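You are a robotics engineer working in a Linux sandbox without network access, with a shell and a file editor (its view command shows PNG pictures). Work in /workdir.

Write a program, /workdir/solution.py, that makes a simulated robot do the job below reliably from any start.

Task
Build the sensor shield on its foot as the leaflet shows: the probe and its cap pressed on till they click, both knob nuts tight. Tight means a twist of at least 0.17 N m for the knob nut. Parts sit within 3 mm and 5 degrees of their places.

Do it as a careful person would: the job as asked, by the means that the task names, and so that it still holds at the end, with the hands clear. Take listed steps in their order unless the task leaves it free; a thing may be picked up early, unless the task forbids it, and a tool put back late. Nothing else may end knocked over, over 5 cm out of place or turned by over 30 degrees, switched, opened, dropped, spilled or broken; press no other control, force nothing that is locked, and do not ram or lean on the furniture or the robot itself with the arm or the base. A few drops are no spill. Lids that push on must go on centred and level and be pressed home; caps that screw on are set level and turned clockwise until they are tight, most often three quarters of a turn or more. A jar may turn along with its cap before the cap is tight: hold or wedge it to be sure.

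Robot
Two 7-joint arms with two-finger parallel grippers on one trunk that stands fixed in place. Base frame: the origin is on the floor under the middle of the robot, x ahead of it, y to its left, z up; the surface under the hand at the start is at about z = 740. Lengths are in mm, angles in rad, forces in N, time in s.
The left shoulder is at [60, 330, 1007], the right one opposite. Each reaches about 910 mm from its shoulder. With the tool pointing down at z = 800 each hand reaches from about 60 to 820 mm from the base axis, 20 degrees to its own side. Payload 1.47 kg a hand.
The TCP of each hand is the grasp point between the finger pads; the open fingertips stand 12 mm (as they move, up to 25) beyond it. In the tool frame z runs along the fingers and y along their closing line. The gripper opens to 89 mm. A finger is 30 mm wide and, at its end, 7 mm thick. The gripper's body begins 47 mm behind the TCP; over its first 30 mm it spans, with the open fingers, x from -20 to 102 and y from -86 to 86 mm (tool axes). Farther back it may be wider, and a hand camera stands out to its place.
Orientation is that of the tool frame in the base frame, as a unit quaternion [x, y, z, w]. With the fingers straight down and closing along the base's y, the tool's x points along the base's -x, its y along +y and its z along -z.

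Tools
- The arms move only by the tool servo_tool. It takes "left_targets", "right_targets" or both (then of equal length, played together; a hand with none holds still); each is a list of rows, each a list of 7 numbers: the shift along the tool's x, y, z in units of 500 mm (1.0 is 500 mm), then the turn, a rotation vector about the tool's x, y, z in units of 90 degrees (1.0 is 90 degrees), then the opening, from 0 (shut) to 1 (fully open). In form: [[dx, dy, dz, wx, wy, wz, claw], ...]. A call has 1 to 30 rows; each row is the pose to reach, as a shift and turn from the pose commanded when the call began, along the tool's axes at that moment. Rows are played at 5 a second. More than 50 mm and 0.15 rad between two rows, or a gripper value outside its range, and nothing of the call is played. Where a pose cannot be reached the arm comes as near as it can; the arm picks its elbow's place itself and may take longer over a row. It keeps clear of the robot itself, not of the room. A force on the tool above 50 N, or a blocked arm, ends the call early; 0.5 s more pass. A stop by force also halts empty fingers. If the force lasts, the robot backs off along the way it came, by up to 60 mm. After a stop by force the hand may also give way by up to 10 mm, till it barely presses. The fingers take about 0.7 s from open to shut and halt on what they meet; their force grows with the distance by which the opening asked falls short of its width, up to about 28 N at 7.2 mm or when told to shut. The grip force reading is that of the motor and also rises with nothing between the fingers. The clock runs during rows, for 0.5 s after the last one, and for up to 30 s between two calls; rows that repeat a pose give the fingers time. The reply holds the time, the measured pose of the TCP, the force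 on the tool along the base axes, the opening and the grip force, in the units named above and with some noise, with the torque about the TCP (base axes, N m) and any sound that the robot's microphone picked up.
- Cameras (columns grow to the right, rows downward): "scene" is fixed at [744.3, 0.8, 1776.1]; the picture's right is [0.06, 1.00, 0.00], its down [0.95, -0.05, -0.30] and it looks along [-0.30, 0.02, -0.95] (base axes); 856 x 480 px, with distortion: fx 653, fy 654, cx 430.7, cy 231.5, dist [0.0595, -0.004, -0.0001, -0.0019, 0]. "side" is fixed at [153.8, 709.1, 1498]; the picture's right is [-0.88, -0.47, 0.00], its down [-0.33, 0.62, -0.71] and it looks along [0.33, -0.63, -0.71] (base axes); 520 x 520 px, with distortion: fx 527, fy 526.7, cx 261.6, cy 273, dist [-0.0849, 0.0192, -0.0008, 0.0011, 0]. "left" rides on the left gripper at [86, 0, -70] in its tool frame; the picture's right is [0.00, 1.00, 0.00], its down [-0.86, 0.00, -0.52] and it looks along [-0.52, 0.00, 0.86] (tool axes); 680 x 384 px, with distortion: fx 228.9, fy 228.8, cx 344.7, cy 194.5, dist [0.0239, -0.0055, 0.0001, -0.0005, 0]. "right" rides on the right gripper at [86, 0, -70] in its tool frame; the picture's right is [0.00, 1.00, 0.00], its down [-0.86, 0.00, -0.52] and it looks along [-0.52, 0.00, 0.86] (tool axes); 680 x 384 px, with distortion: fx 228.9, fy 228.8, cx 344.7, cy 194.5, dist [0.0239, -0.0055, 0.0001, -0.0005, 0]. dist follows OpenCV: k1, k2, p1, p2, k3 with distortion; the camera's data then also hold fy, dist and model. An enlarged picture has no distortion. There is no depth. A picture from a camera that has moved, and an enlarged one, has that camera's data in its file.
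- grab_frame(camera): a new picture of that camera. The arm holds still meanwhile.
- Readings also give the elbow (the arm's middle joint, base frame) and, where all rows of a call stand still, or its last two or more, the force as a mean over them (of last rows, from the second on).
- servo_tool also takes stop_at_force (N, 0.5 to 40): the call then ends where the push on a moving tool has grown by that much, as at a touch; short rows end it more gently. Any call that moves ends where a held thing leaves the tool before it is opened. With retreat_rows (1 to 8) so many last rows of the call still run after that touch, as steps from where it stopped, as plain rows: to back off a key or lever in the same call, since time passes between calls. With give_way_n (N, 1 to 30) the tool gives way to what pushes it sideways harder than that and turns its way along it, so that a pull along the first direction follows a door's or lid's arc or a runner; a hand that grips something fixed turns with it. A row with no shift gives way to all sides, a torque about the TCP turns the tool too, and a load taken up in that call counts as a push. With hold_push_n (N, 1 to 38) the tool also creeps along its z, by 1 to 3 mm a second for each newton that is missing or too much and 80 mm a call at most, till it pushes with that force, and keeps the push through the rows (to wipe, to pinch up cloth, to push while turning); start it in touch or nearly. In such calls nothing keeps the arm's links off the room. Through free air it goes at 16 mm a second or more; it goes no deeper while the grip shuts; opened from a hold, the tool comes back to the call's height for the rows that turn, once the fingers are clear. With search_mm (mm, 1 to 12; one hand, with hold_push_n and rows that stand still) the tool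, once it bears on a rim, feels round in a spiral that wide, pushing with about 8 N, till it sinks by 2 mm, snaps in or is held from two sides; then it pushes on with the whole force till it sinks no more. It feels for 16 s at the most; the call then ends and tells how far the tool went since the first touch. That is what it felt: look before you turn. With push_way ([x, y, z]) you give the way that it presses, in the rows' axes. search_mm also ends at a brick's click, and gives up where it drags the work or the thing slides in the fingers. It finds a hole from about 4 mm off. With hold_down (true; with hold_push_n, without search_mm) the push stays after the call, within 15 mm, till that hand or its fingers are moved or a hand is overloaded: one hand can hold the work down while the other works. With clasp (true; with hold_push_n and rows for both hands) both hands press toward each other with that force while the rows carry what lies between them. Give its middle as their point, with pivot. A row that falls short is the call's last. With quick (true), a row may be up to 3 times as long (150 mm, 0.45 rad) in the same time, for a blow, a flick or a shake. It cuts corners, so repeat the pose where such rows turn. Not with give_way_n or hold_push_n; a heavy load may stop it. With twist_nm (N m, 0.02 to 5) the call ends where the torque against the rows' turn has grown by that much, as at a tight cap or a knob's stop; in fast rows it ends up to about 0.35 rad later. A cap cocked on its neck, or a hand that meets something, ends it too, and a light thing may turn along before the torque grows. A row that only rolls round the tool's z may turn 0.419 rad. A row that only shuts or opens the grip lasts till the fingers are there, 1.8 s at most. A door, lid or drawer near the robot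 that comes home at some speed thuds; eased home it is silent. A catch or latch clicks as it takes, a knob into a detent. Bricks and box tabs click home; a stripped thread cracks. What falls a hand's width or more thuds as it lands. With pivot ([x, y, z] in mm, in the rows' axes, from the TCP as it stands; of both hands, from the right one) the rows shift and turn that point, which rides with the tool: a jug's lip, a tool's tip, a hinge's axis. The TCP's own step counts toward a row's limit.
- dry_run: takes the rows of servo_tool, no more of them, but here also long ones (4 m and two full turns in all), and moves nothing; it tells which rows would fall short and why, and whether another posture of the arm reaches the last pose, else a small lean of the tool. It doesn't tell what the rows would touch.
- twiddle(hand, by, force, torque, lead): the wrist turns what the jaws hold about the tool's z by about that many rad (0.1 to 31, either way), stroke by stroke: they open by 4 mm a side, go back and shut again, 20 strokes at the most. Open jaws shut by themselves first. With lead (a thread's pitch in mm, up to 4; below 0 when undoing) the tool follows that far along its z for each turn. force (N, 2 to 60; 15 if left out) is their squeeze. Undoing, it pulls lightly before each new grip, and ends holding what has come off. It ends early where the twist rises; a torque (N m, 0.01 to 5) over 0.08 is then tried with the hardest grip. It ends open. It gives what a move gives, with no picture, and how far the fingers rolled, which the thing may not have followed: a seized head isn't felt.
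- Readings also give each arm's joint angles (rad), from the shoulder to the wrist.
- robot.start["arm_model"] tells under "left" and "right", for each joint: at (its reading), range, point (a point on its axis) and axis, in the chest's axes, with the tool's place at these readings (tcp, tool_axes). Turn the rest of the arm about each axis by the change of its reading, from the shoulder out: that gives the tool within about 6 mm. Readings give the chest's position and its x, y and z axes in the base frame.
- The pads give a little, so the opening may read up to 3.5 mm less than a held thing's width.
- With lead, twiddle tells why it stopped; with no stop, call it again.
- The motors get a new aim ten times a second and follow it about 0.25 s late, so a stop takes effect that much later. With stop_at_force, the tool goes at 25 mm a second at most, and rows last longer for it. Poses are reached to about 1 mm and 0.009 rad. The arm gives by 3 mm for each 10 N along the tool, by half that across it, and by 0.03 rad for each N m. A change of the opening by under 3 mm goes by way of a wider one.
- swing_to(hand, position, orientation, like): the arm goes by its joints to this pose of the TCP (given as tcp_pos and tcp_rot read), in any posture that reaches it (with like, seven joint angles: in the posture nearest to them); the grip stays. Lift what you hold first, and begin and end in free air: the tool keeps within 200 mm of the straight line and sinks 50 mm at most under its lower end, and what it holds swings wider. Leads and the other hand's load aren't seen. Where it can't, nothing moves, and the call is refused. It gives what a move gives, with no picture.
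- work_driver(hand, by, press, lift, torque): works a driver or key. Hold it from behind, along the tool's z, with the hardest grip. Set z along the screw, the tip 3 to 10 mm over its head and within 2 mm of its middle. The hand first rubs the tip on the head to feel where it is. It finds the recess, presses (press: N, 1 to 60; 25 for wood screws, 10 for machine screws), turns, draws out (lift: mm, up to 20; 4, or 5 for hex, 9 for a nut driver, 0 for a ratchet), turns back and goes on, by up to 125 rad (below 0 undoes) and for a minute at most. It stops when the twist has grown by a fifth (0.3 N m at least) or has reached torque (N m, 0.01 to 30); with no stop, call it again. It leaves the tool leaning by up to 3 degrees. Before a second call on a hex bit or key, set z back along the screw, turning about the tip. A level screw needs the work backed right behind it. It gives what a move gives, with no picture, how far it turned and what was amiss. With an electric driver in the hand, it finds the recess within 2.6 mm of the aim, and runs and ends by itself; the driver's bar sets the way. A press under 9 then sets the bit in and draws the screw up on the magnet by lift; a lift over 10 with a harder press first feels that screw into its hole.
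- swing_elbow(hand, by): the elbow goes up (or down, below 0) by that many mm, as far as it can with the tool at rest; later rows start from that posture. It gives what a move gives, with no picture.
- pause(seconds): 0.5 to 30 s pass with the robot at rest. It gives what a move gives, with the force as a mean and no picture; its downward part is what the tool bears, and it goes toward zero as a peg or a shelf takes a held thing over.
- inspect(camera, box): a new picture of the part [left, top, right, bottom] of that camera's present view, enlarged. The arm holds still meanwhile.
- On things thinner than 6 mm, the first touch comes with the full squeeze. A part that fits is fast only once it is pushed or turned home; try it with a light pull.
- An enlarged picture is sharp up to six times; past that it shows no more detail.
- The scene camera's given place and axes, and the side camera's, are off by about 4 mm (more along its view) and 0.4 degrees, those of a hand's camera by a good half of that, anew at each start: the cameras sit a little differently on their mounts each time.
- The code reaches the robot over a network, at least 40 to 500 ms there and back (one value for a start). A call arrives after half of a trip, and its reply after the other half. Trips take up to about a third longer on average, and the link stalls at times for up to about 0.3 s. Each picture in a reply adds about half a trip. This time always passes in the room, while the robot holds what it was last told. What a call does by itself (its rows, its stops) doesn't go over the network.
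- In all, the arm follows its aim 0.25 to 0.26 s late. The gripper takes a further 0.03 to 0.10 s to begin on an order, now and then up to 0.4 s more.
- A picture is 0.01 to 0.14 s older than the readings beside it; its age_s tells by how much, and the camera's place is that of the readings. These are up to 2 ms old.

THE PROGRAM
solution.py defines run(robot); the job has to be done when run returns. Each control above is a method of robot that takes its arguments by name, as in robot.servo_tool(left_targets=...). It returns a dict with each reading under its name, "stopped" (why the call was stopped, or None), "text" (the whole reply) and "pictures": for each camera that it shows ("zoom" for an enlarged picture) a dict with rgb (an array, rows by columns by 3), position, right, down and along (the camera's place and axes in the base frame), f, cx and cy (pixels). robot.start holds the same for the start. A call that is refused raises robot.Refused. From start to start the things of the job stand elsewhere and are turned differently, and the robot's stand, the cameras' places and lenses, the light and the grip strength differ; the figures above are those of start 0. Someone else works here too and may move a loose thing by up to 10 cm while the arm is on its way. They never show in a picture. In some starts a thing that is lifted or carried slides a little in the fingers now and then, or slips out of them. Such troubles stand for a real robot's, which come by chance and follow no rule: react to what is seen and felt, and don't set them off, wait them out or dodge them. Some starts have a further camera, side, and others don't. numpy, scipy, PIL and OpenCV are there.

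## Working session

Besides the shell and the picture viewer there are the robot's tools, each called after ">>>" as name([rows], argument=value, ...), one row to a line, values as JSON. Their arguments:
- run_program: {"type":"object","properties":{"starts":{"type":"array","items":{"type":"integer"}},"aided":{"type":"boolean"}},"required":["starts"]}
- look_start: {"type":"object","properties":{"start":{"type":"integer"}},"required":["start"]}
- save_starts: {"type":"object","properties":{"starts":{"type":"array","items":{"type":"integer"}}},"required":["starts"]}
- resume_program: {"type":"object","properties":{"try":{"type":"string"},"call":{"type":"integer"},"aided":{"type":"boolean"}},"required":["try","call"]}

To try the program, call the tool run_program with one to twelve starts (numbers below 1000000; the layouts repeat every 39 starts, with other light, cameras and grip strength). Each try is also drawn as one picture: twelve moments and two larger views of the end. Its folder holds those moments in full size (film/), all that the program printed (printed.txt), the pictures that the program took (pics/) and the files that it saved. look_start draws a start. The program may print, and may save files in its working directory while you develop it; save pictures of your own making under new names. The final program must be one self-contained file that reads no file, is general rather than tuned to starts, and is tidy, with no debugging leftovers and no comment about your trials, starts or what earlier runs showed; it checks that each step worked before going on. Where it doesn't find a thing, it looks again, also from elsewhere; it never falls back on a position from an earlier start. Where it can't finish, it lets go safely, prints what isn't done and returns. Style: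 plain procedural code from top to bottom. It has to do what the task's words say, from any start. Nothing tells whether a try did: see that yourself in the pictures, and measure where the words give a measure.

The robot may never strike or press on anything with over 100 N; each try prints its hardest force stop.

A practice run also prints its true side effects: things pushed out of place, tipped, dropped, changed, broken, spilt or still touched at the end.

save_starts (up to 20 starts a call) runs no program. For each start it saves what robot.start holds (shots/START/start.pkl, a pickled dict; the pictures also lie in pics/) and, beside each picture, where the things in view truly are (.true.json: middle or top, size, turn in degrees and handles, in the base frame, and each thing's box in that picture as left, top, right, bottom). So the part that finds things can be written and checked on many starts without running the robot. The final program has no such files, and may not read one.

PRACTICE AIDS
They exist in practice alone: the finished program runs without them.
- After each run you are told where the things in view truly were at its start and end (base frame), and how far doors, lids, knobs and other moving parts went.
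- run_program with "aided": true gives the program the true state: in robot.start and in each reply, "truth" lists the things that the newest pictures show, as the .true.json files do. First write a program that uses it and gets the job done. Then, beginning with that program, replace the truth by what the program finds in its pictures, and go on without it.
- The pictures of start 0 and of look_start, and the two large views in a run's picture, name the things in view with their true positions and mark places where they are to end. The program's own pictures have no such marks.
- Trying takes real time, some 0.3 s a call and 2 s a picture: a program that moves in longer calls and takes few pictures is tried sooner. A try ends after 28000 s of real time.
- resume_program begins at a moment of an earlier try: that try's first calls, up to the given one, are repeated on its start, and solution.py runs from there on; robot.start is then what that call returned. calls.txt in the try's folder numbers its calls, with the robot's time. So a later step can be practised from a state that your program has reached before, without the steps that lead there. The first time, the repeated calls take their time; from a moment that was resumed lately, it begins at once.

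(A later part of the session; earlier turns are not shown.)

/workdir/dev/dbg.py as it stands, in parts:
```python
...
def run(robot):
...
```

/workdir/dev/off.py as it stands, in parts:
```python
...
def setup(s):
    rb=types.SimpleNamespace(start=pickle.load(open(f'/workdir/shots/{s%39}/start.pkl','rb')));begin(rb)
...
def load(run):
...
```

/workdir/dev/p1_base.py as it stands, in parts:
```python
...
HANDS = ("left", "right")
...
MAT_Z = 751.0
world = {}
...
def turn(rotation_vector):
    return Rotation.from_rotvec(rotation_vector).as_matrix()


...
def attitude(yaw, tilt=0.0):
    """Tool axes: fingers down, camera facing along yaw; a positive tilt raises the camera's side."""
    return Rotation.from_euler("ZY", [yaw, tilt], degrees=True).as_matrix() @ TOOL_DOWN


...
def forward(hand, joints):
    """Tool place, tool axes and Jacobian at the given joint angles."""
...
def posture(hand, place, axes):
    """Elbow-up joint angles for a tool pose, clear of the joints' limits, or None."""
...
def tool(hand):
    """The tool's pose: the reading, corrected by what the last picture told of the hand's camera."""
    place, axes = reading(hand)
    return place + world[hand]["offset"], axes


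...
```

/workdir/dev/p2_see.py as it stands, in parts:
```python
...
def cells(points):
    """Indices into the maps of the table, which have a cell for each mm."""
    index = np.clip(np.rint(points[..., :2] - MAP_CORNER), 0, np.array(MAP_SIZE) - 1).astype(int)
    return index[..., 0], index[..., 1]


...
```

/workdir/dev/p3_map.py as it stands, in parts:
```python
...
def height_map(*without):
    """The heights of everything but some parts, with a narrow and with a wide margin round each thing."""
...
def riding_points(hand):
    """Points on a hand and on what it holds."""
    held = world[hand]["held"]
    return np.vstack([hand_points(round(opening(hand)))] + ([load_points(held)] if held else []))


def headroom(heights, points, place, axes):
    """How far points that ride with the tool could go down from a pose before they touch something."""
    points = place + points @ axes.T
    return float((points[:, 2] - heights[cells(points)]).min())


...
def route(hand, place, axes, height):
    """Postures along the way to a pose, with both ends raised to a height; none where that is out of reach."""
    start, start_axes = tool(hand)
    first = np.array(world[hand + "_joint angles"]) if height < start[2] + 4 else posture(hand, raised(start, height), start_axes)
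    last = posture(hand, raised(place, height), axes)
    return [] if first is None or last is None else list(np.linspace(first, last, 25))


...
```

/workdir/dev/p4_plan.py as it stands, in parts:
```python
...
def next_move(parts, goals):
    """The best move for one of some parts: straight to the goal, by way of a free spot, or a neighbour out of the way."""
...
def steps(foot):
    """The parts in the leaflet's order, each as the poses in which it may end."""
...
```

```bash
cd /workdir; grep -h "heard" runs/018*/o.txt | sed 's/row 5: it sank.*sides//' | cut -c1-190; grep -A60 'PRESS cap' runs/017_start37/o.txt | grep '^   \(up\|down\|lower\)' | sed 's/xy//; s/w 1[0-9.]*//; s/, /,/g' | tr -s ' ' | tr '\n' '|' | fold -w 200
```

```text
   > push_home<press_on<put [140.2, 66] [579.9 122.1 803.6] F [-2.2, 1.3, 5.3] T [0.06, 0.04, -0.03] w 16.1  {'heard': 'snap'}
   > push_home<press_on<put [181.3, 98] [579.8 121.  826.9] F [-3.8, 1.4, 10.5] T [0.07, 0.17, -0.01] w 18.6  {'heard': 'snap'}
   > press_on<put<do_step [136.1, 61] [629.7  20.4 802.7] F [1.5, 0.0, 0.4] T [-0.01, 0.05, -0.01] w 16.0  {'went': [-0.3, -0.5, -1.0], 'heard': 'snap'}
   > push_home<press_on<put [189.5, 103] [629.6  20.9 829.1] F [-5.2, -2.8, 10.9] T [-0.1, 0.11, 0.0] w 18.5  {'heard': 'snap'}
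   > press_on<put<do_step [137.7, 63] [630.5 -28.9 802.3] F [0.5, -1.5, 0.6] T [0.05, -0.01, -0.01] w 15.6  {'went': [-0.2, -1.4, -7.6], 'heard': 'snap'}
   > push_home<press_on<put [191.8, 108] [630.6 -28.9 827. ] F [-4.7, -2.4, 9.6] T [-0.04, 0.16, 0.03] w 19.0  {'heard': 'snap'}
   > press_on<put<do_step [126.6, 59] [478.8 169.9 802.1] F [0.1, -0.1, 1.7] T [-0.01, -0.02, -0.03] w 16.0  {'went': [0.0, -0.6, -6.4], 'heard': 'snap'}
   > push_home<press_on<put [176.8, 99] [479.1 170.1 825. ] F [-3.0, -2.1, 10.1] T [-0.07, 0.1, 0.02] w 18.8  {'heard': 'snap'}
   > swing<cross_over<travel [423.1, 282] [486.5 211.4 957.5] F [-0.5, -1.2, -0.1] T [0.01, -0.01, 0.02] w 0.3 stopped: the held thing left the tool {'heard': 'thud'}
   > press_on<put<do_step [129.4, 62] [478.3 120.5 803.2] F [1.0, -0.8, 0.3] T [0.14, -0.05, -0.02] w 16.0  {'went': [-0.9, -1.5, -7.7], 'heard': 'snap'}
   > push_home<press_on<put [196.2, 116] [479.9 121.4 830.8] F [-0.2, -3.8, 10.2] T [-0.21, 0.03, 0.02] w 18.3  {'heard': 'snap'}
   > press_on<put<do_step [150.7, 71] [611.4  19.  800.4] F [0.2, 1.3, 0.8] T [0.0, -0.03, 0.01] w 15.5  {'went': [0.9, 0.6, -7.3], 'heard': 'snap'}
   > push_home<press_on<put [198.0, 109] [631.7  20.1 830.8] F [-2.2, 1.8, 9.2] T [0.06, 0.07, 0.02] w 18.9  {'heard': 'snap'}
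   > press_on<put<do_step [133.4, 61] [580.4  19.5 804.6] F [0.7, -0.6, -0.3] T [0.01, -0.02, 0.02] w 16.2  {'went': [-0.1, -0.7, -6.5], 'heard': 'snap'}
   > push_home<press_on<put [178.9, 100] [581.2  19.2 826.8] F [-3.8, -2.9, 9.2] T [-0.02, 0.16, -0.03] w 18.2  {'heard': 'snap'}
   > swing<cross_over<travel [479.3, 324] [586.5  86.  993. ] F [0.2, -1.0, -0.1] T [0.03, -0.01, -0.01] w 0.1 stopped: the held thing left the tool {'heard': 'thud'}
   > push_home<press_on<put [148.5, 67] [509.6  65.2 795.6] F [0.8, -0.1, 3.6] T [-0.03, -0.05, -0.04] w 16.2  {'heard': 'snap'}
   > push_home<press_on<put [205.2, 105] [529.7  69.6 827.4] F [-2.8, -4.4, 9.7] T [-0.13, 0.08, 0.05] w 18.5  {'heard': 'snap'}
   > press_on<put<do_step [158.5, 62] [629.9 171.6 803.6] F [0.8, -0.2, 0.9] T [0.0, -0.05, 0.0] w 15.5  {'went': [0.0, 1.0, -6.6], 'heard': 'snap'}
   > push_home<press_on<put [205.6, 98] [630.1 171.  829.2] F [-5.5, 1.2, 12.8] T [0.04, 0.18, 0.01] w 18.4  {'heard': 'snap'}
   > press_on<put<do_step [149.8, 66] [530.  121.3 803.9] F [0.1, 0.4, 1.0] T [0.0, 0.02, 0.0] w 15.8  {'went': [0.0, -1.6, -7.4], 'heard': 'snap'}
   > push_home<press_on<put [196.7, 102] [530.5 121.7 826.1] F [-2.5, -4.9, 9.7] T [-0.2, 0.13, 0.03] w 18.4  {'heard': 'snap, pop'}
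   > press_on<put<do_step [130.2, 61] [481.  120.2 801.9] F [0.4, -0.2, 0.2] T [-0.01, -0.01, -0.03] w 16.1  {'went': [-0.1, 0.2, -5.9], 'heard': 'snap'}
   > push_home<press_on<put [170.8, 94] [480.9 119.2 830.1] F [-5.4, 1.9, 11.9] T [0.04, 0.16, 0.0] w 18.5  {'heard': 'snap'}
   > press_on<put<do_step [146.5, 59] [529.8 169.4 803.5] F [0.9, 0.1, 0.3] T [0.01, -0.02, -0.03] w 15.6  {'went': [-0.8, -0.8, -6.8], 'heard': 'snap'}
   > press_on<put<do_step [208.3, 98] [529.1 171.5 829.3] F [0.4, -5.3, 9.6] T [-0.3, -0.01, 0.02] w 18.3  {'went': [-0.4, 1.0, -1.9], 'heard': 'snap, pop'}
 lower h 1.25 [-0.1 0.5] F [0.4,-0.2,-0.4] T [-0.05,-0.01,0.04] | down h 1.35 [-0. 0.5] F [-0.2,-0.1,0.3] T [0.02,0.0,-0.03] | down h 1.15 [0.2 0.5] F [-1.0,0.9,1.1] T [0.01,-0.01,-0.03] | down h 1.05
 [-0.2 0.5] F [1.8,0.4,1.4] T [0.02,-0.02,-0.01] | down h 1.05 [-0.2 0.4] F [1.1,0.2,4.7] T [0.01,-0.01,-0.01] | down h 0.95 [-0. 0.4] F [-0.7,-0.4,7.0] T [0.03,0.04,0.03] | down h 0.95 [0.1 0.3] F [-
0.5,-0.6,6.0] T [0.0,0.02,-0.02] | down h 0.95 [0.4 0.2] F [-1.5,0.7,8.4] T [-0.03,0.02,0.05] | down h 0.75 [1. 0.1] F [-0.5,-0.4,8.2] T [0.0,-0.03,0.01] | down h 0.75 [ 1. -0.] F [-0.6,-0.2,8.8] T [0
.03,-0.01,-0.06] | down h -0.15 [0.5 0.2] F [-0.3,1.2,8.6] T [0.03,0.03,-0.02] snap | down h -0.25 [0.5 0.2] F [-1.2,0.9,8.9] T [0.09,0.07,0.02] | down h -0.35 [0.6 0.2] F [-2.8,1.5,11.6] T [0.06,0.1,
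-0.01] | down h -0.45 [0.6 0.1] F [-4.9,1.7,12.2] T [0.09,0.13,0.0] | down h -0.55 [0.6 0.2] F [-2.5,0.7,12.9] T [0.1,0.15,-0.01] | up h -0.65 [0.7 0.1] F [-1.9,0.4,10.4] T [0.0,0.05,-0.03] | up h -0.
85 [0.6 0.2] F [-4.4,1.8,11.6] T [0.05,0.05,-0.03] | up h -0.95 [0.6 0.1] F [-0.5,-0.4,8.5] T [-0.02,0.01,-0.02] | up h -1.05 [0.5 0.2] F [-1.5,-0.8,8.2] T [-0.01,0.01,-0.04] | up h -1.15 [0.4 0.3] F 
[-0.1,1.4,7.2] T [0.04,-0.02,-0.02] | up h -1.25 [0.4 0.3] F [1.4,0.3,6.3] T [0.02,0.01,-0.02] | up h -1.25 [0.4 0.2] F [2.3,-0.5,3.3] T [0.0,-0.05,-0.02] | up h -1.25 [0.3 0.2] F [2.7,0.2,4.0] T [0.0
2,-0.08,-0.04] | up h -1.25 [0.3 0.2] F [3.1,0.4,2.5] T [-0.02,-0.07,0.0] | up h -1.25 [0.3 0.2] F [2.8,-0.7,2.3] T [-0.03,-0.07,-0.02] | up h -1.15 [0.2 0.2] F [4.8,-1.5,0.6] T [0.02,-0.13,-0.01] | u
p h -1.15 [0.2 0.2] F [4.1,-0.6,-1.4] T [-0.05,-0.13,-0.03] | up h -1.15 [0.3 0.3] F [3.6,-2.2,-1.6] T [-0.05,-0.1,0.0] | up h -1.15 [0.2 0.3] F [4.0,0.2,-1.3] T [-0.02,-0.17,-0.04] | up h -1.15 [0.2 
0.3] F [3.9,-0.8,-2.6] T [-0.05,-0.16,-0.03] | up h -1.15 [0.1 0.4] F [5.4,-1.1,-5.1] T [-0.06,-0.21,-0.02] | up h -1.15 [0. 0.3] F [5.2,-1.4,-5.5] T [-0.05,-0.19,-0.03] | up h 4.85 [-0.4 0.3] F [-1.0
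,0.7,0.3] T [0.0,-0.02,-0.02] pop,pop | up h 8.05 [-0.2 0.2] F [-0.6,0.1,0.4] T [0.0,0.01,0.02] | down h 6.38 [-0.5 0.3] F [-0.3,0.4,0.3] T [0.01,-0.02,-0.03] | down h 5.08 [0.2 0.4] F [-0.2,0.0,0.7] 
T [0.02,0.0,0.01] | down h 5.08 [0.1 0.5] F [0.9,-1.0,0.8] T [0.0,0.0,-0.03] | down h 4.08 [0.1 0.4] F [0.6,0.6,-0.7] T [-0.01,0.0,0.02] | down h 3.08 [0.1 0.5] F [0.3,-0.1,-0.7] T [0.02,-0.01,0.0] | 
down h 3.08 [0.1 0.4] F [0.6,0.7,-0.2] T [0.02,0.0,0.03] | down h 2.08 [-0. 0.4] F [0.9,-0.3,0.2] T [0.0,0.03,0.01] | down h 0.98 [-0.3 -0.6] F [0.5,-0.2,0.0] T [0.01,0.0,0.02] | down h 1.18 [-0. 0.4]
 F [0.1,0.0,0.0] T [0.01,0.02,0.01] | down h -0.02 [0.2 0.3] F [0.2,0.3,0.4] T [0.01,0.02,0.01] | down h -0.72 [0.1 0.3] F [0.9,-0.7,1.3] T [-0.04,0.01,-0.02] | down h -0.82 [0.2 0.2] F [0.2,-0.2,2.9]
 T [-0.01,-0.04,0.04] | down h -0.82 [0.1 0.2] F [-0.3,-0.2,2.6] T [0.01,-0.01,0.03] | down h -0.72 [0.2 0.2] F [-0.8,1.1,5.3] T [0.0,0.06,0.02] snap |
```

```bash
cd /workdir; for s in 18 10 11; do echo == $s; grep -n -B4 -A2 'TROUBLE in \(do_step\|come_over\)' runs/018_start$s/o.txt | grep -v '^[0-9]*-settle' | cut -c1-250 | head -24; done
```

```text
== 18
356-come_over t1372 c776 v139 right -1
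357-   > tighten<even_up_nuts<with_retries [1381.7, 779] [622.5 -28.5 885. ] F [5.0, -0.1, 10.1] T [0.01, 0.04, -0.03] w 21.3  {}
358-tighten t1382 c779 v139 None T [0.01, 0.04, -0.03] F [5.0, -0.1, 10.1] [622.47 -28.54 884.99]
359-   > swing<cross_over<travel [1388.0, 783] [552.8 -19.5 870.8] F [3.8, -7.8, 13.3] T [0.0, 0.19, -0.29] w 69.9 stopped: the force on the tool passed its limit at 56 N (the readings are from after the stop) {}
360: TROUBLE in come_over [1388.0, 783] the right hand did not get to [655.  36. 941.]
361-   > travel<look_at_rods<check_foot [1389.5, 784] [549.5 -20.5 926.2] F [-2.2, -5.4, 3.2] T [-0.11, 0.02, -0.04] w 29.5 row 2: the held thing left the tool {}
362: TROUBLE in come_over [1389.5, 784] the right hand did not get to [655.  36. 941.]
363-follow_rods t1399 c787 v140 FAILED
364-follow_rods t1400 c789 v141 FAILED
== 10
== 11
278-
279-   > swing<cross_over<travel [891.1, 629] [613.3 -79.2 893.2] F [0.2, 0.7, 2.3] T [-0.17, -0.03, 0.01] w 24.4 stopped: the force on the tool passed its limit at 79 N (the readings are from after the stop) {}
280- TROUBLE in look_closely [891.1, 629] the right hand did not get to [ 692. -191.  884.]
281- TROUBLE in line_up [891.1, 629] the right hand did not get to [ 692. -191.  884.]
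282: TROUBLE in do_step [891.1, 629] the right hand did not get to [ 692. -191.  884.]
283-real 1174 sim [895.4, 632]
```

```bash
cd /workdir; grep -h "passed its limit\|blocked\|travel<" runs/018*/o.txt | cut -c1-330
```

```text
   > lower<thread_on<put [427.7, 290] [560.6  78.3 827.7] F [3.2, 2.9, -2.1] T [0.05, -0.03, 0.05] w 12.9 row 12: the arm was blocked (forearm on something outside) {'the right forearm leant on something, up to 57 N': '', 'hardest press of base, trunk or arm so far': '56 N'}
   > lower<thread_on<put [430.0, 292] [558.9  76.9 826.8] F [-2.1, -1.4, -1.3] T [0.0, 0.03, -0.01] w 12.9 row 5: the arm was blocked (forearm on something outside) {'the right forearm leant on something, up to 54 N': '', 'hardest press of base, trunk or arm so far': '56 N'}
   > swing<<genexpr><cross_over [924.5, 615] [646.9  -1.2 876.6] F [0.7, -0.3, 3.2] T [0.05, 0.04, 0.02] w 12.5 stopped: the force on the tool passed its limit at 68 N (the readings are from after the stop) {}
   > swing<<genexpr><cross_over [967.7, 642] [640.9  -3.1 887.1] F [-2.8, -1.7, 4.4] T [-0.08, 0.09, 0.01] w 13.0 stopped: the force on the tool passed its limit at 63 N (the readings are from after the stop) {}
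   > swing<<genexpr><cross_over [1012.1, 668] [639.7  -1.8 884.9] F [-4.9, -1.0, 3.9] T [-0.12, 0.1, -0.01] w 12.5 stopped: the force on the tool passed its limit at 50 N (the readings are from after the stop) {}
   > swing<<genexpr><cross_over [1055.3, 696] [640.1  -1.3 884.7] F [-2.5, 1.1, 1.3] T [-0.02, 0.06, -0.03] w 13.2 stopped: the force on the tool passed its limit at 50 N (the readings are from after the stop) {}
   > swing<<genexpr><cross_over [1101.3, 723] [636.5   3.6 880.4] F [-1.5, -0.6, 0.6] T [-0.01, 0.01, -0.03] w 13.4 stopped: the force on the tool passed its limit at 50 N (the readings are from after the stop) {}
   > swing<<genexpr><cross_over [1145.5, 750] [640.2  -3.2 886.8] F [-4.0, -2.1, 4.9] T [-0.1, 0.1, 0.01] w 13.1 stopped: the force on the tool passed its limit at 65 N (the readings are from after the stop) {}
   > swing<cross_over<travel [891.1, 629] [613.3 -79.2 893.2] F [0.2, 0.7, 2.3] T [-0.17, -0.03, 0.01] w 24.4 stopped: the force on the tool passed its limit at 79 N (the readings are from after the stop) {}
   > lower<thread_on<put [773.3, 573] [473.2  64.  863.7] F [-0.1, 0.0, 1.0] T [0.0, 0.0, 0.02] w 13.2 row 2: the arm was blocked (forearm on something outside) {'the right forearm leant on something, up to 55 N': '', 'hardest press of base, trunk or arm so far': '55 N'}
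   > lower<thread_on<put [774.6, 574] [473.5  63.9 865.4] F [0.3, -0.4, 0.0] T [0.03, 0.04, -0.04] w 13.2 row 2: the arm was blocked (forearm on something outside) {'the right forearm leant on something, up to 56 N': '', 'hardest press of base, trunk or arm so far': '56 N'}
   > lower<thread_on<put [775.9, 575] [474.5  64.4 866.2] F [-1.7, -0.9, 0.0] T [-0.05, -0.01, 0.05] w 13.2 row 3: the arm was blocked (forearm on something outside) {'the right forearm leant on something, up to 56 N': '', 'hardest press of base, trunk or arm so far': '56 N'}
   > lower<peck<thread_on [885.3, 651] [464.1  45.8 883.8] F [-0.7, 0.9, 0.0] T [-0.02, -0.01, 0.0] w 12.6 row 9: the arm was blocked (forearm on something outside) {'the right forearm leant on something, up to 36 N': '', 'hardest press of base, trunk or arm so far': '56 N'}
   > swing<cross_over<travel [1388.0, 783] [552.8 -19.5 870.8] F [3.8, -7.8, 13.3] T [0.0, 0.19, -0.29] w 69.9 stopped: the force on the tool passed its limit at 56 N (the readings are from after the stop) {}
   > travel<look_at_rods<check_foot [1389.5, 784] [549.5 -20.5 926.2] F [-2.2, -5.4, 3.2] T [-0.11, 0.02, -0.04] w 29.5 row 2: the held thing left the tool {}
   > travel<put<free_hand [368.9, 211] [399.   99.7 810.3] F [-0.2, 0.1, -0.5] T [0.01, -0.03, -0.02] w 18.3 row 1: the force on the tool passed its limit at 50 N (the readings are from after the stop) {}
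```

```bash
cd /workdir; sed -n '622,634p' runs/018_start11/calls.txt | cut -c1-400; echo; tail -22 runs/018_start11/o.txt | grep -v ^settle | cut -c1-250
```

```text
622 885.7 s servo_tool
623 886.8 s servo_tool
624 888.0 s servo_tool
625 889.0 s servo_tool
626 889.1 s inspect
627 891.1 s swing_to
628 892.3 s servo_tool
629 893.4 s servo_tool
630 895.4 s swing_to

pick_up t845 c598 v111 w 12.7 held [ 7.9  0.  19.5]
   > lower<set_down<put [852.9, 602] [ 499.3 -100.2  777.3] F [-0.1, -0.6, 0.5] T [-0.04, 0.0, 0.0] w 12.7 row 13: FORCE {}
set_down t853 c602 v111 off [-0.5 -0.1 -0.2] F [-0.1, -0.6, 0.5] w 12.7
look_closely t863 c608 v112 spacerL-0 [ 500. -100.  758.] 1.00 -> spacerL0 [499.2 -99.8 758. ] 0.53 n4
line_up t863 c608 v112 right spacerL0 [499.2 -99.8 758. ] 0.53 way [180.   0.   2.  10.] -> thread yaw -90 tilt 90 cost 4.1
seen_in_hand t869 c613 v113  d [ 0.1 -0.1  0. ] rot [0. 0. 0.] score 0.58 offset [0.11 1.09 0.98]
pick_up t870 c614 v113 w 12.9 held [-6.  -0.1 21.2]
shift_foot t876 c617 v114  [ 0.   -0.16] -0.00 -> [630.78 -28.24] 89.7
seen_in_hand t881 c621 v115  d [-0.1 -0.  -0. ] rot [ 0. -0.  0.] score 0.65 offset [0.29 0.75 0.5 ]
peck t886 c624 v115 off [-0.5  0.5 16.9] F [-0.3, -0.5, 0.0] w 12.9
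thread_on t887 c625 v115 off [-0.7  0.5 10.3] F [-0.3, -0.9, 0.6] w 12.9
sits_right t889 c628 v116 True
do_step t889 c628 v116 checkpoint 16 built 17 real 1157

   > swing<cross_over<travel [891.1, 629] [613.3 -79.2 893.2] F [0.2, 0.7, 2.3] T [-0.17, -0.03, 0.01] w 24.4 stopped: the force on the tool passed its limit at 79 N (the readings are from after the stop) {}
 TROUBLE in look_closely [891.1, 629] the right hand did not get to [ 692. -191.  884.]
 TROUBLE in line_up [891.1, 629] the right hand did not get to [ 692. -191.  884.]
 TROUBLE in do_step [891.1, 629] the right hand did not get to [ 692. -191.  884.]
real 1174 sim [895.4, 632]
```

```bash
cd /workdir; grep -n -B12 -m1 'passed its limit' runs/018_start10/o.txt | grep -v 'settle' | cut -c1-250;  sed -n '608,618p' runs/018_start10/calls.txt | cut -c1-300; echo; sed -n '340,364p' runs/018_start18/o.txt | grep -v ^settle | cut -c1-220
```

```text
262-seen_in_hand t887 c589 v113  d [1.1 0.  0.4] rot [-0. -0.  0.] score 0.11 offset [-1.01  0.56  1.  ]
263-pick_up t889 c590 v113 w 16.3 held [-2.8  8.  23.4]
264-   > lower<set_down<put [896.3, 594] [495.2 -52.7 780.9] F [-0.9, 0.0, 0.5] T [0.03, -0.01, -0.02] w 16.3 row 12: FORCE {}
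265-set_down t896 c594 v113 off [-0.2 -0.1 -0. ] F [-0.9, 0.0, 0.5] w 16.3
266-look_closely t903 c599 v114 spacerL120 [500. -50. 758.] 1.00 -> spacerL120 [498.9 -50.6 758. ] 0.47 n5
267-line_up t903 c599 v114 right spacerL120 [498.9 -50.6 758. ] 0.47 way [300.   0.   0.  10.] -> thread yaw -90 tilt 90 cost 1.7
270-seen_in_hand t912 c607 v115  d [-0.4 -0.1 -0. ] rot [ 0. -0.  0.] score 0.36 offset [-0.66  0.13  1.06]
271-pick_up t913 c608 v115 w 13.4 held [-8.5 -0.1 19.4]
272-shift_foot t919 c611 v116  [-0.25 -0.22] 0.09 -> [629.6   20.68] 90.2
273-   !! swing_to was refused: it found no way there; nothing moved
274:   > swing<<genexpr><cross_over [924.5, 615] [646.9  -1.2 876.6] F [0.7, -0.3, 3.2] T [0.05, 0.04, 0.02] w 12.5 stopped: the force on the tool passed its limit at 68 N (the readings are from after the stop) {}
608 913.4 s servo_tool
609 914.7 s servo_tool
610 919.4 s swing_to
611 919.6 s inspect
612 920.8 s servo_tool
613 923.1 s swing_to
614 924.5 s swing_to
615 925.6 s servo_tool
616 926.8 s servo_tool
617 928.4 s swing_to
618 930.1 s servo_tool

   > tighten<screw_on<put [1342.7, 751] [619.5 -30.6 890.4] F [1.0, -0.1, 0.2] T [0.01, 0.06, -0.1] w 21.0 row 23: the torque grew by the amount asked {}
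tighten t1343 c751 v136 0.9069764629221485 T [0.01, 0.06, -0.1] F [1.0, -0.1, 0.2] [619.46 -30.61 890.42]
   > tighten<screw_on<put [1346.2, 753] [619.5 -30.7 890.3] F [0.2, 0.5, 0.4] T [0.0, 0.02, -0.19] w 21.0 row 11: the torque grew by the amount asked {}
tighten t1346 c753 v136 0.03526230220481023 T [0.0, 0.02, -0.19] F [0.2, 0.5, 0.4] [619.46 -30.71 890.32]
shift_foot t1346 c753 v136  [ 1.4  -2.64] 0.00 -> [637.72   1.47] 60.4
screw_on t1346 c753 v136 off [ 0.4 -0.2 -1.8] F [0.2, 0.5, 0.4] w 21.0
sits_right t1349 c756 v137 True
do_step t1349 c756 v137 checkpoint 19 built 20 real 1937

shift_foot t1351 c758 v138  [-1.38  2.4 ] 0.30 -> [636.35   3.87] 60.7
come_over t1359 c766 v138 right -2
   > tighten<even_up_nuts<with_retries [1364.8, 769] [655.1  36.6 889.7] F [-0.1, -0.8, 0.5] T [-0.02, 0.01, -0.18] w 21.1 row 13: the torque grew by the amount asked {}
tighten t1365 c769 v138 0.22220112684187487 T [-0.02, 0.01, -0.18] F [-0.1, -0.8, 0.5] [655.08  36.57 889.67]
shift_foot t1369 c773 v139  [0.1  0.15] -0.00 -> [636.44   4.03] 60.7
come_over t1372 c776 v139 right -1
   > tighten<even_up_nuts<with_retries [1381.7, 779] [622.5 -28.5 885. ] F [5.0, -0.1, 10.1] T [0.01, 0.04, -0.03] w 21.3  {}
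tighten t1382 c779 v139 None T [0.01, 0.04, -0.03] F [5.0, -0.1, 10.1] [622.47 -28.54 884.99]
   > swing<cross_over<travel [1388.0, 783] [552.8 -19.5 870.8] F [3.8, -7.8, 13.3] T [0.0, 0.19, -0.29] w 69.9 stopped: the force on the tool passed its limit at 56 N (the readings are from after the stop) {}
 TROUBLE in come_over [1388.0, 783] the right hand did not get to [655.  36. 941.]
   > travel<look_at_rods<check_foot [1389.5, 784] [549.5 -20.5 926.2] F [-2.2, -5.4, 3.2] T [-0.11, 0.02, -0.04] w 29.5 row 2: the held thing left the tool {}
 TROUBLE in come_over [1389.5, 784] the right hand did not get to [655.  36. 941.]
follow_rods t1399 c787 v140 FAILED
follow_rods t1400 c789 v141 FAILED
```

```bash
cd /workdir; grep "blocked" runs/018*/o.txt | cut -c1-110; for s in 10 17 16 18 2 11; do echo == $s; grep -h 'line_up.*tilt [1-9-]' runs/018_start$s/o.txt | grep -v 'tilt -\?0 ' | cut -c1-170; done
```

```text
runs/018_start1/o.txt:   > lower<thread_on<put [427.7, 290] [560.6  78.3 827.7] F [3.2, 2.9, -2.1] T [0.05, -0
runs/018_start1/o.txt:   > lower<thread_on<put [430.0, 292] [558.9  76.9 826.8] F [-2.1, -1.4, -1.3] T [0.0, 0
runs/018_start17/o.txt:   > lower<thread_on<put [773.3, 573] [473.2  64.  863.7] F [-0.1, 0.0, 1.0] T [0.0, 0.
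runs/018_start17/o.txt:   > lower<thread_on<put [774.6, 574] [473.5  63.9 865.4] F [0.3, -0.4, 0.0] T [0.03, 0
runs/018_start17/o.txt:   > lower<thread_on<put [775.9, 575] [474.5  64.4 866.2] F [-1.7, -0.9, 0.0] T [-0.05,
runs/018_start17/o.txt:   > lower<peck<thread_on [885.3, 651] [464.1  45.8 883.8] F [-0.7, 0.9, 0.0] T [-0.02,
== 10
line_up t549 c358 v74 left spacer [435.8  34.8 748. ] 0.56 way [ 0 10 -4 10] -> thread yaw 90 tilt 10 cost 2.9
line_up t641 c430 v86 left spacer [436.3  -7.8 748. ] 0.40 way [180 -20   0  10] -> thread yaw 105 tilt -20 cost 2.9
line_up t714 c487 v95 right spacer [ 777.4 -258.5  748. ] 0.53 way [180  20   0  10] -> thread yaw 105 tilt 20 cost 4.6
line_up t802 c544 v105 right spacerL-1 [ 795.7 -292.2  747. ] 0.53 way [179.  10.   0.  10.] -> rest yaw -180 tilt 10 cost 2.0
line_up t833 c560 v107 left spacerL-0 [500.5 -50.4 758. ] 0.55 way [180.   0.   4.  10.] -> thread yaw 90 tilt 90 cost 4.4
line_up t875 c582 v112 right spacerL82 [ 664.  -405.7  747. ] 0.57 way [172.  20.   6.   5.] -> rest yaw -150 tilt 20 cost 8.8
line_up t903 c599 v114 right spacerL120 [498.9 -50.6 758. ] 0.47 way [300.   0.   0.  10.] -> thread yaw -90 tilt 90 cost 1.7
line_up t951 c629 v118 right spacerL-0 [515.9 120.3 758. ] 0.53 way [180.   0.   0.  10.] -> thread yaw -90 tilt 90 cost 1.9
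line_up t996 c656 v122 right spacerL0 [514.7 119.3 758. ] 0.53 way [180.   0.   0.  10.] -> thread yaw -90 tilt 90 cost 1.9
line_up t1039 c682 v126 right spacerL0 [514.4 120.8 758. ] 0.53 way [180.   0.   0.  10.] -> thread yaw -90 tilt 90 cost 1.9
line_up t1084 c711 v131 right spacerL0 [514.7 120.  758. ] 0.52 way [180.   0.   0.  10.] -> thread yaw -90 tilt 90 cost 1.9
line_up t1130 c738 v136 right spacerL0 [514.9 120.5 758. ] 0.53 way [180.   0.   0.  10.] -> thread yaw -90 tilt 90 cost 1.9
line_up t1172 c764 v140 right spacerL-0 [515.8 120.2 758. ] 0.53 way [180.   0.   0.  10.] -> thread yaw -90 tilt 90 cost 1.9
line_up t1426 c845 v155 left nut [719.2  44.3 760. ] 0.46 way [90 60 -4 10] -> rest yaw 60 tilt 60 cost 7.3
== 17
line_up t166 c91 v26 right cap [561.  130.1 765. ] 0.58 way [210  10   0  10] -> press yaw -120 tilt 10 cost 1.7
line_up t249 c156 v36 right spacerL0 [278.7 118.8 747. ] 0.37 way [180. -10.   0.  10.] -> thread yaw -165 tilt 80 cost 3.0
line_up t441 c305 v63 left spacer [ 320.  -294.7  748. ] 0.49 way [90 10  0 10] -> thread yaw 90 tilt 10 cost 2.5
line_up t474 c331 v68 left spacerL-9 [ 283.9 -198.1  747. ] 0.38 way [171. -10.   4.  10.] -> thread yaw -105 tilt 80 cost 3.7
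line_up t542 c390 v78 left spacer [287.5 -53.8 748. ] 0.39 way [165 -20   0  10] -> thread yaw -105 tilt -20 cost 4.6
line_up t577 c422 v85 left spacerL-1 [285.1 -22.9 747. ] 0.37 way [179. -10.   2.  10.] -> thread yaw -105 tilt 80 cost 3.3
line_up t642 c476 v95 right spacerL1 [ 633.6 -218.9  747. ] 0.52 way [181.   0.  -4.   5.] -> thread yaw -165 tilt 90 cost 5.1
line_up t711 c521 v102 right spacerL-0 [349.6  50.3 758. ] 0.53 way [180.   0.   6.  10.] -> thread yaw -105 tilt 90 cost 4.8
line_up t807 c588 v109 right spacerL-0 [450.4 -29.6 758. ] 0.54 way [180.   0.   0.  10.] -> thread yaw -90 tilt 90 cost 1.8
line_up t981 c708 v137 right spacerL102 [ 461.1 -105.2  758. ] 0.50 way [282.   0.   0.  10.] -> thread yaw -105 tilt 90 cost 1.8
line_up t1271 c794 v152 right nutL171 [ 514.4 -306.8  751.4] 0.29 way [351. -10.  -2.  10.] -> rest yaw 0 tilt -10 cost 3.5
line_up t1479 c853 v174 right nutL161 [ 510.4 -312.9  751.4] 0.26 way [341. -10.  -6.  10.] -> rest yaw -0 tilt -10 cost 2.7
line_up t1564 c882 v183 right nutL158 [ 508.9 -315.2  751.4] 0.23 way [338. -10.   0.  10.] -> rest yaw 0 tilt -10 cost 3.7
line_up t1606 c899 v187 right nutL155 [ 507.4 -316.7  751.4] 0.27 way [335. -10.   0.  10.] -> rest yaw -0 tilt -10 cost 3.2
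line_up t1648 c916 v191 right nutL-27 [ 504.1 -317.3  751.4] 0.25 way [-27. -10.  -6.  10.] -> rest yaw 0 tilt -10 cost 2.6
line_up t1702 c942 v198 right nutL-117 [ 506.2 -317.4  751.4] 0.26 way [-27. -10.  -6.  10.] -> rest yaw -30 tilt -10 cost 4.9
line_up t1726 c958 v200 right nutL-120 [ 449.7 -176.   762.4] 0.32 way [-120.   60.    2.   10.] -> rest yaw -120 tilt -30 cost 6.6
== 16
line_up t473 c317 v71 left spacer [ 645.  -173.5  748. ] 0.57 way [120  20   0  10] -> thread yaw 105 tilt 20 cost 2.9
line_up t552 c381 v83 left spacerL-2 [281.4 226.  747. ] 0.36 way [178. -10.   0.  10.] -> thread yaw 75 tilt 80 cost 3.1
line_up t836 c614 v125 left spacer [ 565.4 -219.7  759. ] 0.16 way [90 10  4 10] -> thread yaw 90 tilt 10 cost 4.9
line_up t884 c653 v134 left spacerL5 [ 285.3 -155.5  747. ] 0.34 way [185.   0.   6.  10.] -> thread yaw -90 tilt 90 cost 4.3
line_up t1177 c755 v151 right nutL150 [449.7 -25.2 762.4] 0.37 way [330. -20. -16.  10.] -> rest yaw -90 tilt 70 cost 6.1
== 18
line_up t112 c44 v18 left probeL-180 [ 426.7 -133.4  748. ] 0.38 way [-180.   60.    4.   10.] -> press yaw 0 tilt -30 cost 6.8
line_up t465 c308 v64 left spacer [ 565.4 -188.7  759. ] 0.61 way [ 30 -10   0  10] -> thread yaw 30 tilt -10 cost 2.6
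line_up t700 c484 v96 right spacer [ 436.1 -279.   748. ] 0.45 way [180 -20   0  10] -> thread yaw -105 tilt -20 cost 2.9
line_up t783 c550 v108 left spacer [486.4  77.4 759. ] 0.65 way [120 -20   0  10] -> thread yaw 75 tilt -20 cost 2.8
line_up t822 c582 v113 left spacer [441.9  29.9 748. ] 0.56 way [ 0 10 -4 10] -> thread yaw 60 tilt 10 cost 4.2
line_up t1115 c684 v129 right nutL-3 [ 788.7 -235.6  751.4] 0.26 way [177.  10.   0.  10.] -> rest yaw -90 tilt 10 cost 2.0
line_up t1140 c700 v131 right nutL90 [505.3 -51.2 762.4] 0.45 way [270. -20. -14.   5.] -> rest yaw -150 tilt 70 cost 6.2
== 2
line_up t455 c310 v65 left spacer [ 389.8 -234.9  748. ] 0.60 way [ 0 20  0 10] -> thread yaw 75 tilt 20 cost 2.7
line_up t619 c419 v93 right spacerL-0 [ 391.8 -101.6  747. ] 0.56 way [180. -10.   8.  10.] -> thread yaw -120 tilt 80 cost 5.1
line_up t747 c507 v111 right spacerL-6 [ 746.7 -263.6  747. ] 0.54 way [174.   0.  -4.  10.] -> thread yaw 150 tilt 90 cost 2.6
line_up t801 c538 v116 right spacerL0 [484.7 109.  758. ] 0.55 way [180.   0.   0.  10.] -> thread yaw -90 tilt 90 cost 1.9
line_up t861 c568 v125 right spacerL0 [500.3 125.5 758. ] 0.53 way [180.   0.   0.  10.] -> thread yaw -90 tilt 90 cost 1.9
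line_up t918 c598 v134 right spacerL0 [500.1 124.6 758. ] 0.52 way [180.   0.   0.  10.] -> thread yaw -90 tilt 90 cost 1.9
line_up t977 c629 v143 right spacerL0 [499.7 125.  758. ] 0.54 way [180.   0.   0.  10.] -> thread yaw -90 tilt 90 cost 1.9
line_up t1035 c659 v152 right spacerL0 [499.8 125.3 758. ] 0.53 way [180.   0.   0.  10.] -> thread yaw -90 tilt 90 cost 1.9
line_up t1093 c689 v161 right spacerL0 [499.7 125.6 758. ] 0.52 way [180.   0.   0.  10.] -> thread yaw -90 tilt 90 cost 1.9
line_up t1154 c720 v170 right spacerL0 [501.6 125.9 758. ] 0.52 way [180.   0.   0.  10.] -> thread yaw -90 tilt 90 cost 1.9
line_up t1213 c750 v179 right spacerL0 [500.  125.3 758. ] 0.53 way [180.   0.   0.  10.] -> thread yaw -90 tilt 90 cost 1.9
line_up t1272 c780 v188 right spacerL0 [500.8 125.3 758. ] 0.52 way [180.   0.   0.  10.] -> thread yaw -90 tilt 90 cost 1.9
== 11
line_up t439 c309 v60 left spacer [ 481.  -212.6  759. ] 0.55 way [30 10  0 10] -> thread yaw 90 tilt 10 cost 2.5
line_up t474 c334 v65 right spacer [ 477.6 -440.3  748. ] 0.66 way [270 -10   4  10] -> thread yaw -90 tilt -10 cost 2.8
line_up t547 c387 v75 right spacer [753.2 -44.9 759. ] 0.62 way [ 45 -20   0  10] -> thread yaw 90 tilt -20 cost 2.7
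line_up t594 c428 v82 right spacerL1 [ 434.  -390.1  747. ] 0.43 way [181.   0.   4.  10.] -> thread yaw -90 tilt 90 cost 2.7
line_up t698 c504 v94 left spacerL1 [ 500.5 -100.5  758. ] 0.46 way [181.   0.   4.  10.] -> thread yaw 90 tilt 90 cost 4.5
line_up t755 c539 v102 left spacerL-1 [535.3  89.1 758. ] 0.48 way [179.   0.   0.  10.] -> thread yaw 90 tilt 90 cost 1.8
line_up t801 c570 v107 right spacerL-179 [ 778.9 -309.6  747. ] 0.48 way [-179.   45.   -4.   10.] -> rest yaw -150 tilt 45 cost 9.6
line_up t863 c608 v112 right spacerL0 [499.2 -99.8 758. ] 0.53 way [180.   0.   2.  10.] -> thread yaw -90 tilt 90 cost 4.1
```

View /workdir/runs/018_start10/film.png

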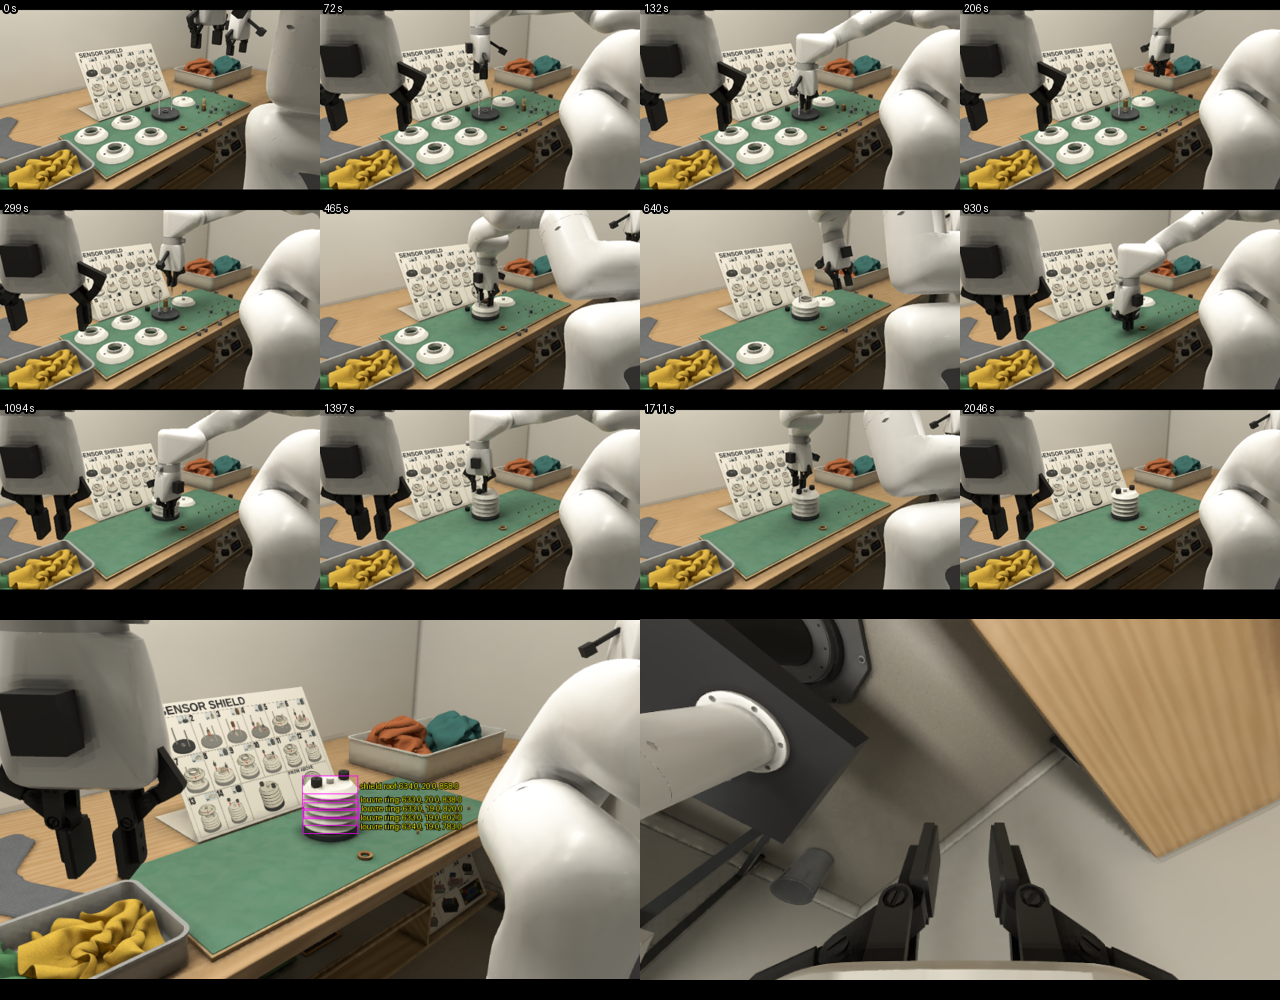

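```bash
cd /workdir; cat >> dev/off.py <<'E'
def restore(run,i):
    D=pickle.load(open(run+'/log.pkl','rb'));setup(int(run.split('start')[1]));W=D['ck'][i][1]
    world.update(W);world['mat']=cv2.imdecode(W['mat'],-1)>0;world['ground']=cv2.imdecode(W['ground'],-1).astype(np.float32)
    world['pictures']={h:dict(W['lens'][h],rgb=np.zeros((384,680,3),np.uint8)) for h in HANDS}
E
cat > dev/t9.py <<'E'
exec(open('/workdir/dev/off.py').read())
restore('runs/018_start11',16)
print(world['arm_model']['right'])
print(tool('right'),world['right_joint angles'],world['right_elbow'])
goals=steps(world['built'][0])[16][1]
m=next_move([p for p in world['parts'] if p['kind']=='roof'],goals)
print(m['hand'],m['lookout'],m['way'])
heights = np.maximum(cv2.dilate(height_map()[1], np.ones((25, 25), np.uint8)), MAT_Z + 20)
hand='right';points=riding_points(hand)
for h in np.arange(min(tool(hand)[0][2],m['lookout'][2]),1000,20):
    R=route(hand,m['lookout'],m['axes'],h)
    print(h,len(R) and (R[0],R[-1]),[round(headroom(heights,points,*forward(hand,j)[:2])) for j in R])
    print('   ',[forward(hand,j)[0].round().tolist() for j in R[::4]])
E
python dev/t9.py
```

```text
{'at': [1.37026, -0.61174, -0.76463, 2.05495, -0.40911, 1.55631, -2.43142], 'range': [[-3.05433, 3.05433], [-2.02458, 2.05949], [-3.05433, 3.05433], [-0.05236, 3.15905], [-3.05433, 3.05433], [-1.65806, 3.10669], [-3.05433, 3.05433]], 'point': [[60.0, -330.0, 0.0], [60.0, -330.0, 0.0], [26.5, -494.9, 239.9], [68.3, -471.7, 261.6], [348.7, -271.0, 327.8], [348.7, -271.0, 327.8], [406.3, -221.5, 230.8]], 'axis': [[0.0, 0.0, 1.0], [-0.98, 0.1992, 0.0], [-0.1144, -0.5628, 0.8187], [-0.5943, 0.6991, 0.3976], [0.7578, 0.6523, -0.0143], [-0.6524, 0.7579, -0.0002], [0.0002, -0.0001, -1.0]], 'slides': [False, False, False, False,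 False, False, False], 'tcp': [406.4, -221.5, 81.0], 'tool_axes': [[-1.0, -0.0005, -0.0002], [-0.0005, 1.0, -0.0001], [0.0002, -0.0001, -1.0]]}
(array([630.47, -85.8 , 895.95]), array([[-0.,  1.,  0.],
       [-0., -0.,  1.],
       [ 1.,  0.,  0.]])) [-0.021, 0.803, 0.019, 1.663, 1.56, 1.567, -2.466] [310.4, -336.9, 1175.9]
right [ 692.32 -191.26  883.65] [263.84000000000003, 0, 0, 10]
883.65 (array([-0.02,  0.8 ,  0.02,  1.66,  1.56,  1.57, -2.47]), array([ 0.22,  0.69,  0.  ,  1.3 , -0.  ,  1.15, -1.25])) [12, 4, -4, -12, -20, -28, -31, -36, -43, -44, -44, -43, -34, -23, -18, 29, 30, 33, 37, 42, 48, 51, 60, 70, 82]
    [[630.0, -86.0, 896.0], [605.0, -80.0, 871.0], [594.0, -91.0, 849.0], [598.0, -113.0, 835.0], [618.0, -141.0, 834.0], [651.0, -169.0, 850.0], [692.0, -191.0, 884.0]]
903.65 0 []
    []
923.65 0 []
    []
943.65 0 []
    []
963.65 0 []
    []
983.65 0 []
    []
```

```bash
cd /workdir; grep -B14 -m1 blocked runs/018_start1/o.txt | grep line_up | cut -c1-200;  cat > dev/t9.py <<'E'
exec(open('/workdir/dev/off.py').read())
def links(hand,joints):
    model = world["arm_model"][hand]
    axes, shift = np.eye(3), np.array(world["chest position"])
    points, spins = [], []
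    steps = turn(np.array(model["axis"]) * (joints - model["at"])[:, None])
    for point, axis, step in zip(np.array(model["point"]), model["axis"], steps):
        points.append(axes @ point + shift);spins.append(axes @ axis)
        shift = shift + axes @ (point - step @ point);axes = axes @ step
    return np.array(points),np.array(spins)
for run,h,p,y,t,tag in [('018_start17','right',[473,64,863.7],-105,90,'BLOCK'),('018_start17','right',[464,45.8,883.8],-90,90,'BLOCK'),('018_start11','right',[630,-86,865],-90,90,'ok'),('018_start11','left',[630,26,845],90,90,'ok'),
   ('018_start16','right',[450,-50,776],-90,70,'ok'),('018_start18','right',[500,-60,776],-150,70,'ok'),('016_start14','left',[496,-64,776],120,70,'ok'),('018_start1','right',[560,78,827],-135,90,'BLOCK?')]:
    restore('runs/'+run,0)
    j=posture(h,np.array(p,float),attitude(y,t))
    if j is None: print(run,None);continue
    P,S=links(h,j);print(run,tag,h,j,'elbow',P[3].round(),'wrist',P[5].round(),'ax6',S[5],'ground',world['ground'][cells(P[5])])
E
python dev/t9.py
```

```text
line_up t396 c267 v58 right spacerL91 [ 503.2 -300.5  747. ] 0.52 way [271.   0.   0.  10.] -> thread yaw -165 tilt 90 cost 2.3
018_start17 BLOCK right [ 0.22  1.01  0.19  2.06 -0.99 -1.39 -0.03] elbow [ 327. -259. 1119.] wrist [ 407. -174.  788.] ax6 [-0.97  0.26  0.03] ground 751.0
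018_start17 BLOCK right [-0.07  1.07  0.4   1.88 -1.52 -1.2   0.2 ] elbow [ 341. -329. 1106.] wrist [ 479. -201.  809.] ax6 [-0.98 -0.   -0.2 ] ground 751.0
018_start11 ok right [-0.11  0.88  0.14  1.63  1.49  1.5  -2.5 ] elbow [ 318. -352. 1154.] wrist [ 585. -333.  926.] ax6 [0.8 0.  0.6] ground 751.0
018_start11 ok left [-0.81  1.89  1.45  1.68 -0.23  0.67 -1.7 ] elbow [288. 494. 909.] wrist [555. 273. 855.] ax6 [-0.13  0.   -0.99] ground 751.0
018_start16 ok right [ 0.02  0.55  0.18  2.29  1.6   1.1  -2.82] elbow [ 256. -317. 1230.] wrist [ 426. -257.  928.] ax6 [0.95 0.11 0.3 ] ground 740.0
018_start18 ok right [ 0.62  0.93 -0.05  2.46  0.05 -1.46  0.05] elbow [ 278. -177. 1140.] wrist [ 279. -193.  789.] ax6 [-0.52  0.86 -0.05] ground 740.0
016_start14 ok left [ 0.14  1.02  0.39  2.21 -0.55 -1.07 -0.32] elbow [ 329.  272. 1120.] wrist [347. 146. 793.] ax6 [ 0.77  0.57 -0.3 ] ground 740.0
018_start1 BLOCK? right [ 0.57  1.13  0.05  1.9  -0.19 -1.46 -0.03] elbow [ 300. -171. 1083.] wrist [384. -95. 751.] ax6 [-0.71  0.71  0.03] ground 740.0
```

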